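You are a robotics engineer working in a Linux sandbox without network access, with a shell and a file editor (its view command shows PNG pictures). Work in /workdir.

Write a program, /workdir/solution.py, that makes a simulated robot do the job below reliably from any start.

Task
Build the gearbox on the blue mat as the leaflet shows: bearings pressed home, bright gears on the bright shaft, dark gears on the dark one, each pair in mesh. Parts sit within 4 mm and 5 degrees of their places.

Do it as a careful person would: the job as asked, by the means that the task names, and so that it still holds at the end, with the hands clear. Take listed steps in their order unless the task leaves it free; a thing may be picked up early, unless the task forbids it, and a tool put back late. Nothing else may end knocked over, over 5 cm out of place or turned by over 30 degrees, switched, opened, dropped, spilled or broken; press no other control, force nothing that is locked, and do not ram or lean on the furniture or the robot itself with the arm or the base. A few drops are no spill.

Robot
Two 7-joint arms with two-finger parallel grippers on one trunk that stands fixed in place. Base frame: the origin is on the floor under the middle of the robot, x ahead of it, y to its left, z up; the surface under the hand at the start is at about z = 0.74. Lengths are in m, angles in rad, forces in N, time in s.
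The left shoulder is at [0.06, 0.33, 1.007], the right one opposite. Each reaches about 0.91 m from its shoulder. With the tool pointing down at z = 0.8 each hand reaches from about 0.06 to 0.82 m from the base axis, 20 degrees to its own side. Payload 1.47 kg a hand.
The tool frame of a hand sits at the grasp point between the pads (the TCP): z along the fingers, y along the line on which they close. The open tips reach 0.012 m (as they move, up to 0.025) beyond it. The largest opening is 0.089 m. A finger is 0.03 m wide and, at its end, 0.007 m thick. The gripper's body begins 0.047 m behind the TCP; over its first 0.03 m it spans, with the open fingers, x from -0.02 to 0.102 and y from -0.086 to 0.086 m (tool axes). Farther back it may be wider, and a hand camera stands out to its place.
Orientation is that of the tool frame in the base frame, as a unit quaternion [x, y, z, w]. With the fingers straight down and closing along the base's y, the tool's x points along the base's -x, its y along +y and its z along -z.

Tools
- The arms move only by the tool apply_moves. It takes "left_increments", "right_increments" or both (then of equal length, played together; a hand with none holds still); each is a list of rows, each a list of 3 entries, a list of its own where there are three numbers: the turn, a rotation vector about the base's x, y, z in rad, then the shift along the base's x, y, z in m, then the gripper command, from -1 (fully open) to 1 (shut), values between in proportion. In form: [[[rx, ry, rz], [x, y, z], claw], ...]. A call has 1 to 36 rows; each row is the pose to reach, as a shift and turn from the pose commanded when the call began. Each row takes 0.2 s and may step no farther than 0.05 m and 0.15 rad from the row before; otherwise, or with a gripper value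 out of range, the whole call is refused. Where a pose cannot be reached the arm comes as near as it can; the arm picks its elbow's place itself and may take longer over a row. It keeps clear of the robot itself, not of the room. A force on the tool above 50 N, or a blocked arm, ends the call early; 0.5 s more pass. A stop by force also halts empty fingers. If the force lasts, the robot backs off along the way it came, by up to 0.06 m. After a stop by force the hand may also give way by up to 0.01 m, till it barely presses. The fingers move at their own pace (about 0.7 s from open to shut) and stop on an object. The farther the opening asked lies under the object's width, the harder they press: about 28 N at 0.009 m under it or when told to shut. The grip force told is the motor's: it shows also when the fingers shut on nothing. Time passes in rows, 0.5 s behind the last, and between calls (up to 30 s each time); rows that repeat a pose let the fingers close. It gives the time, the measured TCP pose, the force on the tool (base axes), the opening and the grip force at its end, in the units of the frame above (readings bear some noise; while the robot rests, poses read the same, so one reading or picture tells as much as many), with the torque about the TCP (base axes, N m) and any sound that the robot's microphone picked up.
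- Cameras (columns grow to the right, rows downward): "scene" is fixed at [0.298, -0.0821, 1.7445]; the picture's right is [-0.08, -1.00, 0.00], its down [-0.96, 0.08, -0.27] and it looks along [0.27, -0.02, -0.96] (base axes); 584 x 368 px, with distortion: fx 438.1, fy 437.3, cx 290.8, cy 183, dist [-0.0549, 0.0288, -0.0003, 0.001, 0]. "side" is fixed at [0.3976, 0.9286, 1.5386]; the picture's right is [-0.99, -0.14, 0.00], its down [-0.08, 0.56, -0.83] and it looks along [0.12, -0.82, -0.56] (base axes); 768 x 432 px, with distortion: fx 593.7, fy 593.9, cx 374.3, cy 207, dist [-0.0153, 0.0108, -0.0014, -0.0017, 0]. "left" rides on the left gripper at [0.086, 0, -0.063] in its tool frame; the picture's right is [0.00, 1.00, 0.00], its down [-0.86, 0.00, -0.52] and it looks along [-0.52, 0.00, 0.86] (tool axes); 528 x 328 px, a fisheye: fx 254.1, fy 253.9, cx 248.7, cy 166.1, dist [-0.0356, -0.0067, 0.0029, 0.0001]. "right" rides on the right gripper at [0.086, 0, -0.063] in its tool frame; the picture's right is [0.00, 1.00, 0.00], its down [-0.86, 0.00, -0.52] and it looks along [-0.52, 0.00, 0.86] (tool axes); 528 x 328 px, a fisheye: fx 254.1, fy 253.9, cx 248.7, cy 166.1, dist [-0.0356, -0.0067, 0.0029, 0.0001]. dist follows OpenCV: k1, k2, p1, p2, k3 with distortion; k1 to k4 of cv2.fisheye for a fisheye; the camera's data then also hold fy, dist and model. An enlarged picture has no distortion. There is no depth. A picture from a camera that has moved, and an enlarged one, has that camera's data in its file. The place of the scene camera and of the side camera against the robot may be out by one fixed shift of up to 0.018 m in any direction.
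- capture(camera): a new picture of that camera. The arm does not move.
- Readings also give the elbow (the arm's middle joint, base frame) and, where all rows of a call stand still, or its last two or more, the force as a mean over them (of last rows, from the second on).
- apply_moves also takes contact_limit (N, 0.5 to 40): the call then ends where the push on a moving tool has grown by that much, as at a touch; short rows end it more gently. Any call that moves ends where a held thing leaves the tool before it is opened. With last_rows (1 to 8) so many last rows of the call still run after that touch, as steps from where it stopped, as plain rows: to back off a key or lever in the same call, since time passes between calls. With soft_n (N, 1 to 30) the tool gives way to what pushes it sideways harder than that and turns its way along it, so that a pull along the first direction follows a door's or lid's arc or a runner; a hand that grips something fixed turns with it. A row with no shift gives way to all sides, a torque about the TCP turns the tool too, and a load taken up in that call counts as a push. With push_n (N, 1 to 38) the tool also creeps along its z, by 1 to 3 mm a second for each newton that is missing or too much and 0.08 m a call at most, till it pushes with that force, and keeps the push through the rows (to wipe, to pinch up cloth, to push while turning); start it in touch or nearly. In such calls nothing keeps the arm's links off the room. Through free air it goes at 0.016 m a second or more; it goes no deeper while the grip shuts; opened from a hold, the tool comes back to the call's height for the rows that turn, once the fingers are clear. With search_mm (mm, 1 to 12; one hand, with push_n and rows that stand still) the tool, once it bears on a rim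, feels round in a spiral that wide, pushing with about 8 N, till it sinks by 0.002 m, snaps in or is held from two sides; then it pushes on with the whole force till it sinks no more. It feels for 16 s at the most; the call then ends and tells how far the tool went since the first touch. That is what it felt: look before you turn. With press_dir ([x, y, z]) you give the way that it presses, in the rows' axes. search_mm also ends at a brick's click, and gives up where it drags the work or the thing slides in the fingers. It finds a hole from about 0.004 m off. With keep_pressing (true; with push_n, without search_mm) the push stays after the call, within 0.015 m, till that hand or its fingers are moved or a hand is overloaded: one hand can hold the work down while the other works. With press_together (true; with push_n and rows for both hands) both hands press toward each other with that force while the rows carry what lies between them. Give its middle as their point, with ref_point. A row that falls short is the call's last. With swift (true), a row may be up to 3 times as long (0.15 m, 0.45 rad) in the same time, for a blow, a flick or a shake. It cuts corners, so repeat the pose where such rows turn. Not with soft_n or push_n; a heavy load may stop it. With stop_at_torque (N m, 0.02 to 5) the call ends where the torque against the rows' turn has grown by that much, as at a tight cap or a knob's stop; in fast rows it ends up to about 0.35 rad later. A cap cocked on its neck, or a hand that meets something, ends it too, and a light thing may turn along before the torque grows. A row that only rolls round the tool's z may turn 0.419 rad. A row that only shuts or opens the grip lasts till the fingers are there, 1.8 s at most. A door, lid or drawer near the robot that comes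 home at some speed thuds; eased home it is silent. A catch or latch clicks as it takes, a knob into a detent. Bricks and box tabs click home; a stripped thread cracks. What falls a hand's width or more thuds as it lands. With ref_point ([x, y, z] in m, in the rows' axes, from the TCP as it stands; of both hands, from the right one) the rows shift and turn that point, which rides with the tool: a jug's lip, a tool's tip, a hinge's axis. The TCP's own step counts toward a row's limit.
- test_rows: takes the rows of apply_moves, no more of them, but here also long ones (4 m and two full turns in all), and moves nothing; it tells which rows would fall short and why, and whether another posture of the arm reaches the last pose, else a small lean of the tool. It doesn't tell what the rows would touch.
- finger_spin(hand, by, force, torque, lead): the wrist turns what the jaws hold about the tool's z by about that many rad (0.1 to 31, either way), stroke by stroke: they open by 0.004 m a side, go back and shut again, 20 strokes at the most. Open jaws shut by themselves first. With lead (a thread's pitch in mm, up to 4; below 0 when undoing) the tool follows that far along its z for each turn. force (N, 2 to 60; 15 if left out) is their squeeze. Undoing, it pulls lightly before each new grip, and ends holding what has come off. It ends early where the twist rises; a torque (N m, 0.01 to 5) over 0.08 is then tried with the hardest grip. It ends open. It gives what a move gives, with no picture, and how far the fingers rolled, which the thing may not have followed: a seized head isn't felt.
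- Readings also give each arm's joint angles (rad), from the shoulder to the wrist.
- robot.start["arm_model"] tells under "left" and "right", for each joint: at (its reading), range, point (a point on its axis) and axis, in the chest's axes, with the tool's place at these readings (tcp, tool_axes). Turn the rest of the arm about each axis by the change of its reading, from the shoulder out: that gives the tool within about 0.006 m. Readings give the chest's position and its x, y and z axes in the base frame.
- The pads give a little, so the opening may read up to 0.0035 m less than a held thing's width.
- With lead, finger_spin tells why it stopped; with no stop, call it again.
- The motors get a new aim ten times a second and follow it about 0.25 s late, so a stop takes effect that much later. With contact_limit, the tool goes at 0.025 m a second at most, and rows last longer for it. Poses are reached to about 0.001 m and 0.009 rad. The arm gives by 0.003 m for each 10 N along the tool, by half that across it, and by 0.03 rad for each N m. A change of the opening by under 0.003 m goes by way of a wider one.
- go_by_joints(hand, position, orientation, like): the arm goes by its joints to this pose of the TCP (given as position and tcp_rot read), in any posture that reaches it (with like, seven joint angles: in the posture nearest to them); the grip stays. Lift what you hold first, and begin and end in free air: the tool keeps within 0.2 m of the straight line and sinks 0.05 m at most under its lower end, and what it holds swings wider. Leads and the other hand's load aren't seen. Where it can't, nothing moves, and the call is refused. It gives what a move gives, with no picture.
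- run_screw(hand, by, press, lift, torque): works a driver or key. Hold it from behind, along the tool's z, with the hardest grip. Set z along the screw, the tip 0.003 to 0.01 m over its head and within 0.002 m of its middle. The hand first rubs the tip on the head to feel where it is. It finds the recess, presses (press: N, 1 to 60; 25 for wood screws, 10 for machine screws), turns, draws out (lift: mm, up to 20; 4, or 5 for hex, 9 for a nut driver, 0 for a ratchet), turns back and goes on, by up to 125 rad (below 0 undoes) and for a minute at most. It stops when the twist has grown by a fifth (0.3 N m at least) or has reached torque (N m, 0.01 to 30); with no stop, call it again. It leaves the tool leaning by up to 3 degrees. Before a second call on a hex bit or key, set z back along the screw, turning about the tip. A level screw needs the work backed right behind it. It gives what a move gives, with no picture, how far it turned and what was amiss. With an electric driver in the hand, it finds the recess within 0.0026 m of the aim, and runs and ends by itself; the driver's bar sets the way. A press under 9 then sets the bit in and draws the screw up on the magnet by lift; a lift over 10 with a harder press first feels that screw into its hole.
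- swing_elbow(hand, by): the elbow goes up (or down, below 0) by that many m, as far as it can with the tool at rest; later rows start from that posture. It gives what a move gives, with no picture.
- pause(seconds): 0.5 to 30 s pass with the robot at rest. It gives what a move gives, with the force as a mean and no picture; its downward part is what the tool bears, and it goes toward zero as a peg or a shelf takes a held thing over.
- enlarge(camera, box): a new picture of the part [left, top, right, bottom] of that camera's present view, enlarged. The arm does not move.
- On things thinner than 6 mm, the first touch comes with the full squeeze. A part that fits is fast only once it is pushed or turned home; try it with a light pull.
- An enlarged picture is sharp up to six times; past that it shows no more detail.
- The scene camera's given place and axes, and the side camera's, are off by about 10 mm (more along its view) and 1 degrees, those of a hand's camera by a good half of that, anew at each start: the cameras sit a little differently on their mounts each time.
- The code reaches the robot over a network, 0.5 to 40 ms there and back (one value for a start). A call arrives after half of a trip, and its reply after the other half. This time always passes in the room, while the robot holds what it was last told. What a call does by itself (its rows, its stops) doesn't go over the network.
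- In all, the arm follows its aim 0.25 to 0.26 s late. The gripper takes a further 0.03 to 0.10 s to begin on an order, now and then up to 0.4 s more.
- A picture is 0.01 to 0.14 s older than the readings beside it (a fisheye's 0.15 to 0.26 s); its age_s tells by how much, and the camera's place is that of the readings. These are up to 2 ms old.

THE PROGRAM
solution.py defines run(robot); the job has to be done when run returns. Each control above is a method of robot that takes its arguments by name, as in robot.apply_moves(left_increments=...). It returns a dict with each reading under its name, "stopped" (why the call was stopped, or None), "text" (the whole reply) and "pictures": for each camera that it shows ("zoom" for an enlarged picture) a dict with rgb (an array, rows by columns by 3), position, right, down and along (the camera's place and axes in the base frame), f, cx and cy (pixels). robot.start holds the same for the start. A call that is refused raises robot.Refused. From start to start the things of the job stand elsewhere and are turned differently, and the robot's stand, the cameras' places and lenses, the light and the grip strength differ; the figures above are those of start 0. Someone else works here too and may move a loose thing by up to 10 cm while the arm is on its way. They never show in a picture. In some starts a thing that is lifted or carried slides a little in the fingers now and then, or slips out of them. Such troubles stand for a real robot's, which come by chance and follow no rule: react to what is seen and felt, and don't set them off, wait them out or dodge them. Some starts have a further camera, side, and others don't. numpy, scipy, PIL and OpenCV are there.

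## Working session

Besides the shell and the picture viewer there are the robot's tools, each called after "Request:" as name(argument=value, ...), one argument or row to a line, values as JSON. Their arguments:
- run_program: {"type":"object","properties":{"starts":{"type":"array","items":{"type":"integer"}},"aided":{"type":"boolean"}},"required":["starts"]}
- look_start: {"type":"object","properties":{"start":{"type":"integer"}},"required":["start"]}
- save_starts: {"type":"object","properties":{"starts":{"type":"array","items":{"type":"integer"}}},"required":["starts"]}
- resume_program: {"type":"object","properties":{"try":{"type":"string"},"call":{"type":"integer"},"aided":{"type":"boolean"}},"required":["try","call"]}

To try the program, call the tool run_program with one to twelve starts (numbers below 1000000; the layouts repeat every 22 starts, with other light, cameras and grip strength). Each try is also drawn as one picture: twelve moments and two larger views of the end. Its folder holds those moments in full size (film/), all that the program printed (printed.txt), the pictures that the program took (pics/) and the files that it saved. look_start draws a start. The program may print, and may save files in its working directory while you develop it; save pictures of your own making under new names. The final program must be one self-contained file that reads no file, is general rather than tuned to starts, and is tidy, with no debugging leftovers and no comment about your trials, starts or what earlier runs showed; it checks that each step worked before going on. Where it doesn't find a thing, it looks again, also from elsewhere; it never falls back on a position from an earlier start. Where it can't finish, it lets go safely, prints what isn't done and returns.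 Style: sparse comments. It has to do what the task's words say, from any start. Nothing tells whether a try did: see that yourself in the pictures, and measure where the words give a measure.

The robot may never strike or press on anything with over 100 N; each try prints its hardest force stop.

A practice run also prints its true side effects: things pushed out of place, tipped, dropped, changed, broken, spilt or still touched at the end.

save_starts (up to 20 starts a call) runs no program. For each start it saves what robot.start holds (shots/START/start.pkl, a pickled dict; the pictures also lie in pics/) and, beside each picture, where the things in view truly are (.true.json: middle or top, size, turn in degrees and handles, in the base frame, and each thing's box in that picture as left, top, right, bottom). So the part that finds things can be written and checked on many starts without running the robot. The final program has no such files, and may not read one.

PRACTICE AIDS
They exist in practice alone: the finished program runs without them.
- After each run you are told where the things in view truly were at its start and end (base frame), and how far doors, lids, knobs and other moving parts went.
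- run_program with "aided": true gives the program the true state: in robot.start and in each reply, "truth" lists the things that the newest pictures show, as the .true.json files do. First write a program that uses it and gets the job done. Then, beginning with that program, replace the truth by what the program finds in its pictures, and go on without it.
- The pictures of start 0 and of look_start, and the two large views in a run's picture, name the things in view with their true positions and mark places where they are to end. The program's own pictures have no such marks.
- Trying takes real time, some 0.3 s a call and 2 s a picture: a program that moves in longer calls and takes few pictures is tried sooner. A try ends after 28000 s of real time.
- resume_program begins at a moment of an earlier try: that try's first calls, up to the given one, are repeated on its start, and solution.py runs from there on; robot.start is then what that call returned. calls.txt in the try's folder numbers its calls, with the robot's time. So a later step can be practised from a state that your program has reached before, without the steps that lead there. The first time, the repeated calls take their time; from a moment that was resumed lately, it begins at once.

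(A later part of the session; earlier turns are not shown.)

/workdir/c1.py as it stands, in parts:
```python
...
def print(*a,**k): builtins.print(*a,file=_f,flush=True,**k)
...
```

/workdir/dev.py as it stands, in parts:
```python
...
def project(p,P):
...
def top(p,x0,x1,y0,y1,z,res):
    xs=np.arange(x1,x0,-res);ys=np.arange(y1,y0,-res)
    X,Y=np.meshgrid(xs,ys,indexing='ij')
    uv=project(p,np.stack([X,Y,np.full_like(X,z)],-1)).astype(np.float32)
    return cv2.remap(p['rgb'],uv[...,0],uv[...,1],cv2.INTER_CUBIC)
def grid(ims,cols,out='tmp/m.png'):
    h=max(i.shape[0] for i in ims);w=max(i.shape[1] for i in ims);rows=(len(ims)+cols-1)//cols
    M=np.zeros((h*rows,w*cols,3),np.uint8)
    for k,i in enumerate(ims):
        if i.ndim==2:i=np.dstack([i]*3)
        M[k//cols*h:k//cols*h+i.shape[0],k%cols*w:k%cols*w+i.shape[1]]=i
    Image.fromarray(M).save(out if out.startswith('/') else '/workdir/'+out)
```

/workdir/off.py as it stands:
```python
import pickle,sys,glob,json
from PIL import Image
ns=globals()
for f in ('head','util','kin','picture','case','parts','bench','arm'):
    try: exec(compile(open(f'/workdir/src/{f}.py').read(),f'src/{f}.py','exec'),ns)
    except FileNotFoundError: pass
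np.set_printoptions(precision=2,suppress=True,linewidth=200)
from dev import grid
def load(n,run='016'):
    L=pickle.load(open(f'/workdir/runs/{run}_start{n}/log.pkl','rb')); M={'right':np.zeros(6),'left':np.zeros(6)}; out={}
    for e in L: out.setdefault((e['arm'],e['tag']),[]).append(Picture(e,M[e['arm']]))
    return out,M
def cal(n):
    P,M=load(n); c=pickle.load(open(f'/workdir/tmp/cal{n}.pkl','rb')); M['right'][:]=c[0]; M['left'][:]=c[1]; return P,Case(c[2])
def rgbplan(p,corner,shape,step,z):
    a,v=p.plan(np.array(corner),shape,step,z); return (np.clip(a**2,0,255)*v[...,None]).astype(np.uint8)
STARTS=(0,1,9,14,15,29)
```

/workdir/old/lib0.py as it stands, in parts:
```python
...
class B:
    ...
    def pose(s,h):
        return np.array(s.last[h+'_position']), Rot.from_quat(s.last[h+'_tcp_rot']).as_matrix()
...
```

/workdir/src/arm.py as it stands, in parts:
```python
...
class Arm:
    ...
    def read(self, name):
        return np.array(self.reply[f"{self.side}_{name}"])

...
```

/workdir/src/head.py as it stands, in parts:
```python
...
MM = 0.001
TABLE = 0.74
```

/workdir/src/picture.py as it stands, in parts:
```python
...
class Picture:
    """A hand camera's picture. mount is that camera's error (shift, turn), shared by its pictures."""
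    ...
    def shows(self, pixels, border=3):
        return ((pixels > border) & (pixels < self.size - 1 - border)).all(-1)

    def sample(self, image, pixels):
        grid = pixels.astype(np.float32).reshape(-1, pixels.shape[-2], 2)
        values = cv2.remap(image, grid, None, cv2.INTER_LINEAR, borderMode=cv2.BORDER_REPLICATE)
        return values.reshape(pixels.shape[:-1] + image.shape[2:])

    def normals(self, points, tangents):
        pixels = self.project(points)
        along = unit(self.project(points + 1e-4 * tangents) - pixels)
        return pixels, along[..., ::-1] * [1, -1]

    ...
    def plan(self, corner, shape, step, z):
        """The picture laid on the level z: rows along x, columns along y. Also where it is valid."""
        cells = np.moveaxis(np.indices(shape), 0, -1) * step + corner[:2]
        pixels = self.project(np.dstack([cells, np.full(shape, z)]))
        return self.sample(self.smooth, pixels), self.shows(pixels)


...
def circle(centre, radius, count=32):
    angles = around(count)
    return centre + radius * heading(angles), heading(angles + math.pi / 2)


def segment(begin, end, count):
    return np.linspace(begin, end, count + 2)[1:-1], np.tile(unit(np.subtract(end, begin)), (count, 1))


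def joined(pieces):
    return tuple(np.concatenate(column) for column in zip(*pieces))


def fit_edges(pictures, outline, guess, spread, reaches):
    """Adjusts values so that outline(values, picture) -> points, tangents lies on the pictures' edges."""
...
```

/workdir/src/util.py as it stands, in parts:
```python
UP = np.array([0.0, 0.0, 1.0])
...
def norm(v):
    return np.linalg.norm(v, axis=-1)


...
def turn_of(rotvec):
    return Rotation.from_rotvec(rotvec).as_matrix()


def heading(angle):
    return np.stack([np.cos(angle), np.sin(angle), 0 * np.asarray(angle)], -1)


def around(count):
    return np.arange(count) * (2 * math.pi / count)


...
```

View /workdir/tmp/m.png

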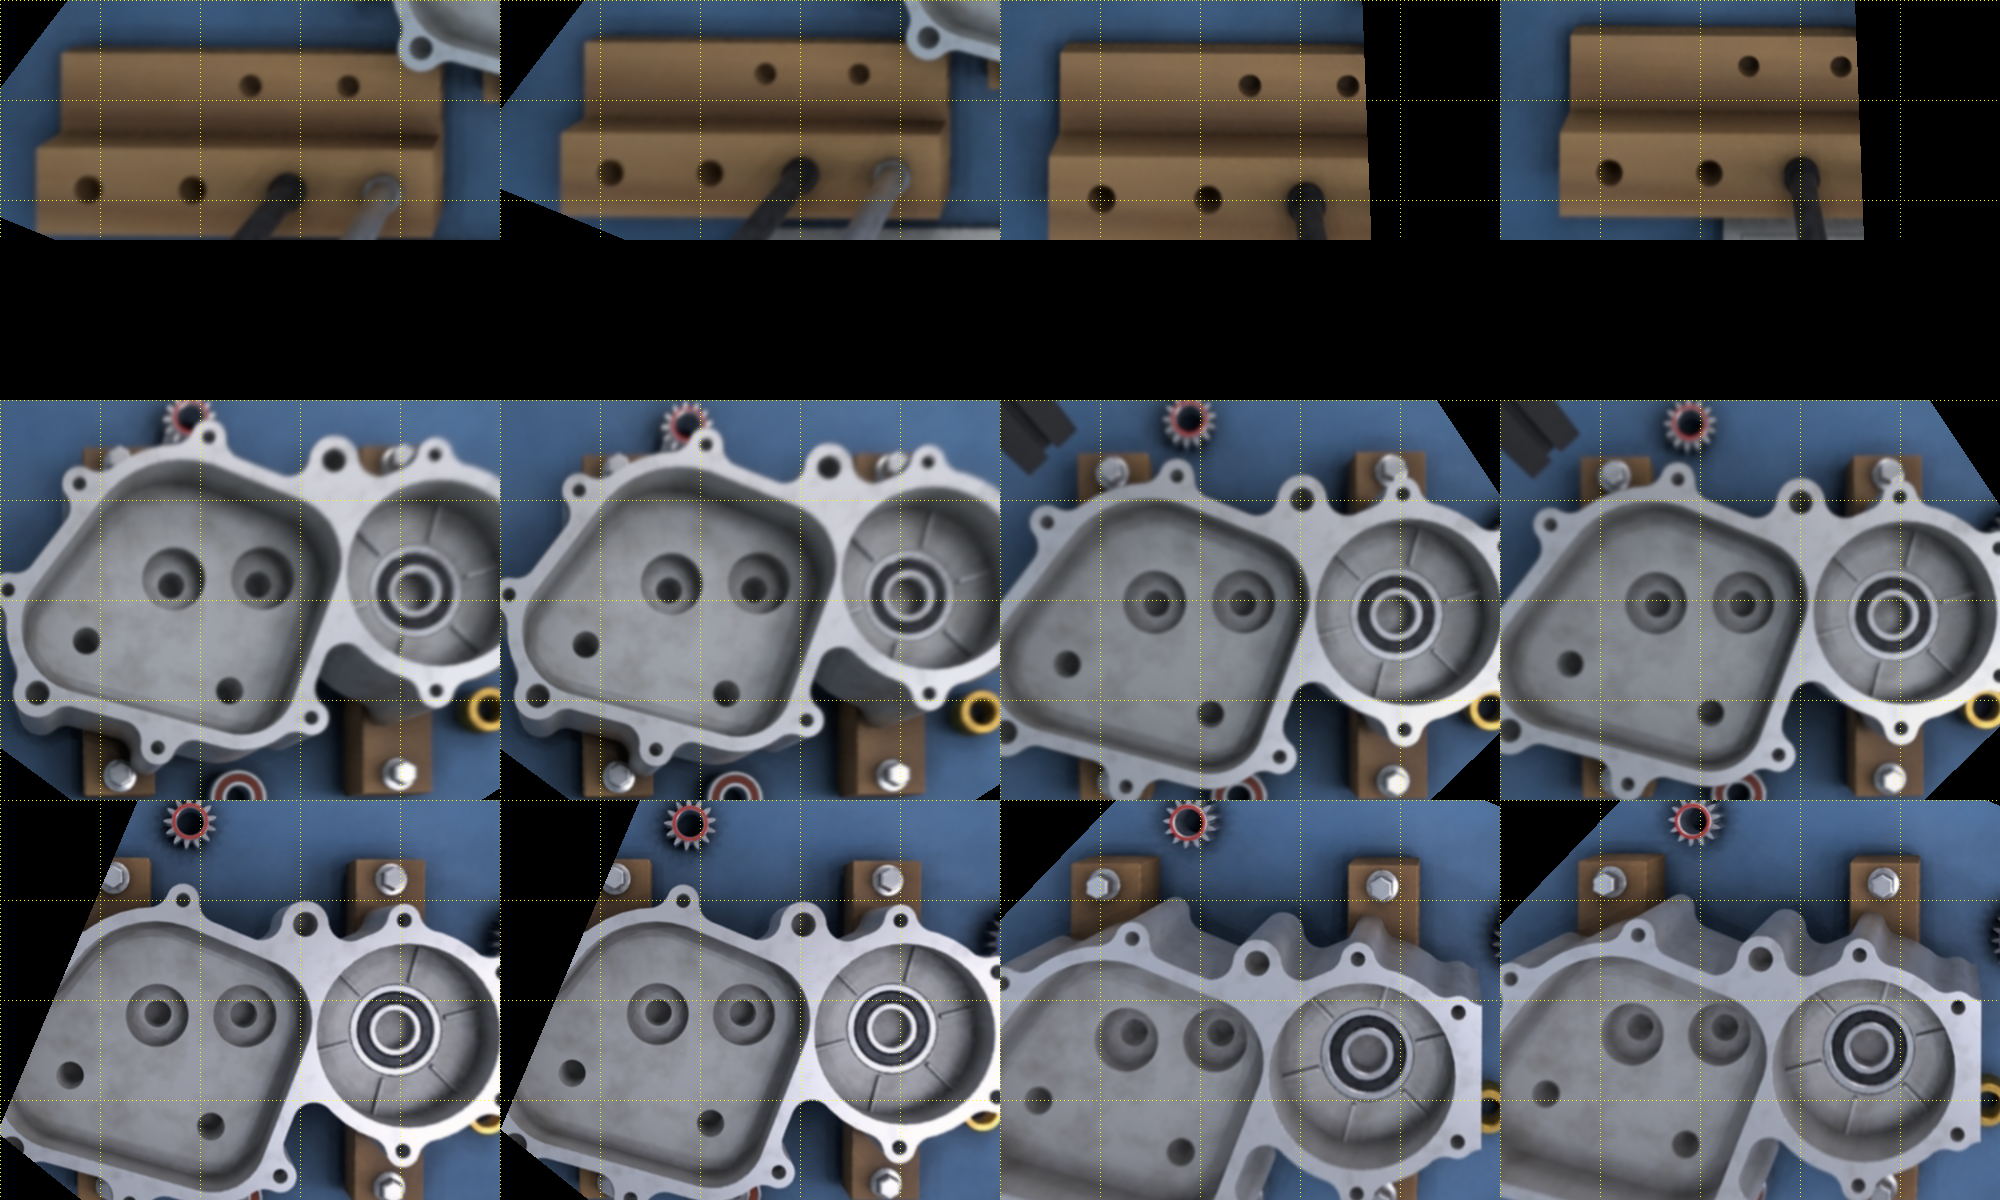

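```bash
cd /workdir; cat > tmp/v.py <<'E'
exec(open('/workdir/off.py').read())
def leaf(v,_):
    x,y,yaw,w,l,lean,h=v; R=turn_of(yaw*UP); up=np.array([math.sin(lean),0,math.cos(lean)])*l
    c=[np.array([0,-w/2,h]),np.array([0,w/2,h])]; c=[R@p+[x,y,TABLE] for p in (c[0],c[1],c[1]+up,c[0]+up)]
    return joined([segment(c[i],c[(i+1)%4],60) for i in range(4)])
def mat(v,_):
    x,y,yaw,d,w=v; R=turn_of(yaw*UP); c=[R@[a*d/2,b*w/2,0]+[x,y,TABLE] for a,b in ((-1,-1),(-1,1),(1,1),(1,-1))]
    return joined([segment(c[i],c[(i+1)%4],60) for i in range(4)])
ims=[]
for n,lg in ((0,(.785,-.125)),(9,(.785,-.08)),(15,(.83,-.085))):
    P,c=cal(n); ps=P['right','over']
    v=fit_edges(ps,leaf,np.array([*lg,0,.42,.30,.3,0]),np.array([.03,.03,.1,.03,.05,.2,.002]),(14,10,8,6,4,3,2))
    m=fit_edges(ps,mat,np.array([c.pose[0]+.11,c.pose[1]-.015,0,.525,.755]),np.array([.03,.03,.1,.03,.03]),(5,4,3,2))
    print(n,'leaf',v*1000,'mat',m*1000,'rel',(m[:2]-c.pose[:2])*1000,(v[:2]-c.pose[:2])*1000)
    for p in ps:
        im=p.rgb.copy()
        for q in p.project(joined([leaf(v,0),mat(m,0)])[0]):
            if p.shows(q,1): im[int(round(q[1])),int(round(q[0]))]=(255,0,0)
        ims.append(im)
grid(ims,2)
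from dev import top
ims=[]
for n in range(22):
    s=pickle.load(open(f'/workdir/shots/{n}/start.pkl','rb'))['pictures']['scene']; s=dict(s,model='radial')
    ims.append(top(s,0.25,1.1,-0.65,0.45,0.74,0.0034))
grid(ims,6,'tmp/m2.png')
E
python tmp/v.py
```

```text
0 leaf [ 773.7  -127.44    9.18  420.19  300.38  530.55    7.73] mat [ 718.04 -139.95    4.31  537.14  762.18] rel [114.58 -10.38] [170.24   2.13]
9 leaf [778.9  -77.94  -1.25 424.49 302.53 523.26   3.83] mat [718.92 -89.46   0.72 536.5  761.09] rel [113.99 -10.34] [173.97   1.18]
15 leaf [836.17 -77.79   3.63 440.37 308.79 527.63  -5.86] mat [759.55 -89.85   0.91 520.1  760.55] rel [105.69 -11.05] [182.31   1.  ]
```

View /workdir/tmp/m.png

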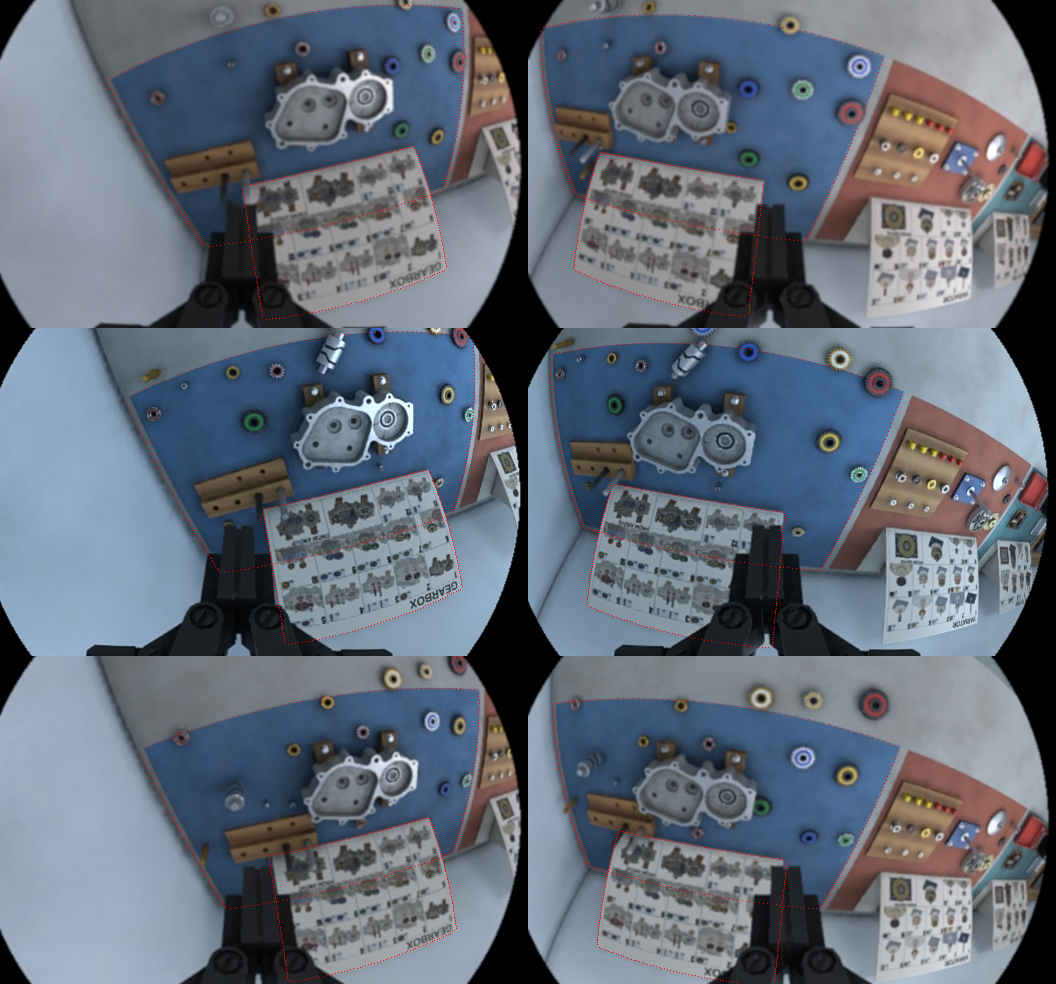

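View /workdir/tmp/m2.png

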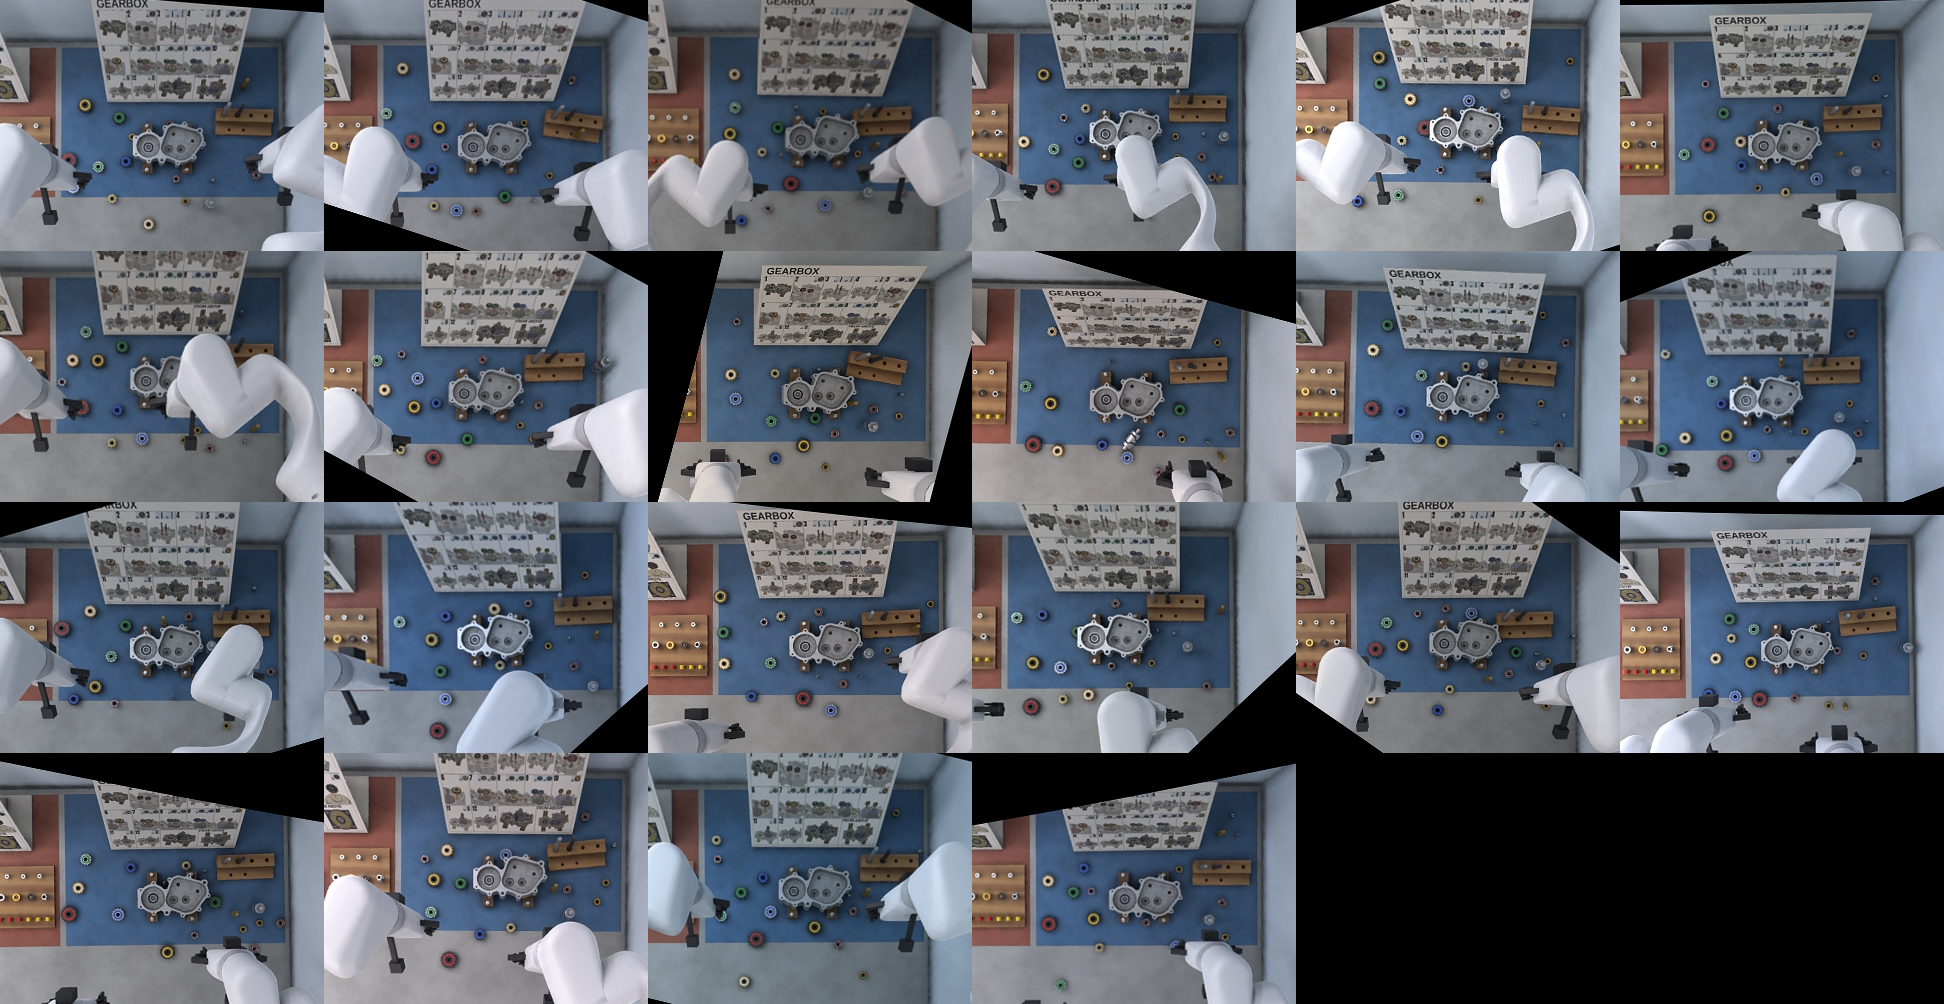

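```bash
cd /workdir
cat > tmp/v.py <<'E'
exec(open('/workdir/off.py').read())
T={t['name']:t for t in json.load(open('/workdir/shots/0/pics/000_scene.true.json'))['things']}
m=pickle.load(open('/workdir/tmp/cal0.pkl','rb'))[0]
L={}
for r in ('005','008','010','014'):
    for i,e in enumerate(pickle.load(open(f'/workdir/runs/{r}_start0/log.pkl','rb'))):
        if e.get('pic') is not None: L[r,i]=Picture(e['pic'],m)
ims=[]
def scan(name,keys,marks,R,H,c=None):
    ps=[L[k] for k in keys]; c=np.array(c if c is not None else [*T[name]['centre'][:2],T[name]['foot_top_z'][0]])
    v=fit_edges(ps,lambda v,_: joined([circle(c+[v[0],v[1],h*MM],r*MM,48) for r,h in marks]),np.zeros(2),np.full(2,.002),(8,5,3))
    c[:2]+=v; rs=np.arange(2,R,0.1); hs=np.arange(*H,0.25); a=heading(around(64)); t=heading(around(64)+math.pi/2)
    pts=c+(rs[None,:,None,None]*a+hs[:,None,None,None]*UP)*MM; S=0
    for p in ps:
        px,nr=p.normals(pts.reshape(-1,64,3),t); g=norm(p.sample(p.smooth,px+nr*.7)-p.sample(p.smooth,px-nr*.7)); S=S+np.sqrt(g).mean(-1).reshape(len(hs),len(rs))
    pk=np.argwhere((S==ndimage.maximum_filter(S,(9,5)))); pk=sorted(pk,key=lambda k:-S[tuple(k)])[:7]
    print(name,v*1e3,[(round(rs[j],1),hs[i],round(float(S[i,j]),2)) for i,j in pk])
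    for p in ps:
        im=p.rgb.copy()
        for q in p.project(joined([circle(c+h*MM*UP,r*MM,60) for r,h in marks])[0]):
            if p.shows(q,1): im[int(round(q[1])),int(round(q[0]))]=(255,0,255)
        ims.append(cv2.resize(im,(400,400)))
np.set_printoptions(legacy='1.25')
scan('shift drum',[('005',25),('005',26)],[(16,67),(5,84)],18,(60,88))
scan('long bright shaft',[('005',29),('005',30)],[(5,102),(6.5,100.5),(9,23)],10,(92,106))
scan('hollow dowel',[('005',23),('005',24)],[(5,19.4),(3.1,19.4)],7,(16,23))
scan('bright red-ringed gear',[('005',21),('005',22)],[(8.8,12),(7.3,12)],14,(7,15))
scan('dark blue-ringed gear',[('005',27),('005',28)],[(14.8,10),(9,12),(6.65,12)],21,(7,15))
scan('short yellow-plated spindle',[('010',0)],[(5,62),(6.5,60.5),(9,23)],10,(15,66))
grid(ims,4)
for n in (15,9,0):
    P,c=cal(n)
    for p in P['right','tile'][:3]:
        a,v=p.plan(np.array([0.55,c.pose[1]-0.43,0]),(40,30),0.002,0.74)
        if v.all(): print(n,'wall prof from Y=-430 step2',np.median(a,0).mean(1).round(1))
E
python tmp/v.py
```

```text
shift drum [-0.37  0.63] [(15.4, 69.0, 1.68), (6.1, 82.75, 1.62), (7.3, 83.25, 1.51), (16.0, 66.75, 1.43), (6.8, 80.5, 1.37), (8.5, 71.25, 1.35), (8.1, 70.25, 1.33)]
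long bright shaft [-0.32  0.47] [(4.6, 103.75, 2.09), (4.6, 105.75, 1.86), (6.2, 102.0, 1.68), (6.6, 101.75, 1.67), (6.0, 104.75, 1.36), (3.8, 92.0, 1.34), (2.2, 98.0, 1.27)]
hollow dowel [0.35 0.77] [(3.2, 19.5, 2.13), (4.1, 20.75, 2.02), (5.1, 19.5, 2.01), (3.6, 21.0, 1.98), (2.6, 17.25, 1.58), (2.7, 22.0, 1.51), (2.5, 19.5, 1.37)]
bright red-ringed gear [-0.27 -0.12] [(6.8, 13.25, 2.1), (7.0, 14.75, 1.97), (8.8, 14.75, 1.82), (9.1, 13.25, 1.81), (8.5, 10.5, 1.77), (8.1, 11.5, 1.75), (5.4, 8.0, 1.74)]
dark blue-ringed gear [-0.12  0.68] [(9.6, 10.5, 1.92), (6.7, 12.0, 1.85), (14.9, 10.5, 1.84), (7.1, 14.0, 1.68), (8.7, 14.0, 1.64), (7.5, 12.5, 1.64), (8.6, 11.5, 1.56)]
short yellow-plated spindle [-0.56 -0.86] [(6.7, 59.25, 0.95), (9.0, 23.0, 0.91), (4.6, 62.0, 0.9), (6.1, 60.25, 0.85), (5.7, 60.75, 0.81), (3.6, 44.25, 0.71), (4.0, 43.75, 0.7)]
15 wall prof from Y=-430 step2 [14.2 14.  13.8 13.7 13.6 13.5 13.4 13.3 13.1 13.  12.7 12.2 11.7 11.  10.2  9.1  8.2  7.9  9.  10.5 10.9 11.  11.  11.1 11.1 10.3  9.6  9.6  9.7  9.7]
15 wall prof from Y=-430 step2 [13.8 13.6 13.5 13.4 13.3 13.2 13.1 13.  12.8 12.7 12.5 12.1 11.4 10.6  9.8  8.7  7.7  7.5  8.9 10.3 10.6 10.7 10.8 10.8 10.8  9.9  9.4  9.4  9.5  9.6]
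9 wall prof from Y=-430 step2 [13.1 13.  12.8 12.7 12.6 12.5 12.5 12.4 12.2 12.1 11.9 11.4 10.9 10.2  9.3  8.2  7.5  7.3  8.1  9.6  9.9 10.1 10.1 10.2 10.2  9.3  8.8  8.8  8.9  8.9]
9 wall prof from Y=-430 step2 [13.2 13.1 12.9 12.8 12.7 12.7 12.6 12.5 12.4 12.2 12.1 11.8 11.1 10.5  9.5  8.4  7.5  7.1  7.9  9.7 10.  10.1 10.2 10.3 10.3  9.6  8.8  8.9  8.9  9. ]
0 wall prof from Y=-430 step2 [12.6 12.5 12.5 12.4 12.4 12.3 12.2 12.1 12.  11.8 11.4 11.1 10.6  9.9  8.9  7.8  7.1  7.5  9.   9.7  9.9 10.  10.1 10.1  9.7  8.9  8.7  8.7  8.8  8.8]
```

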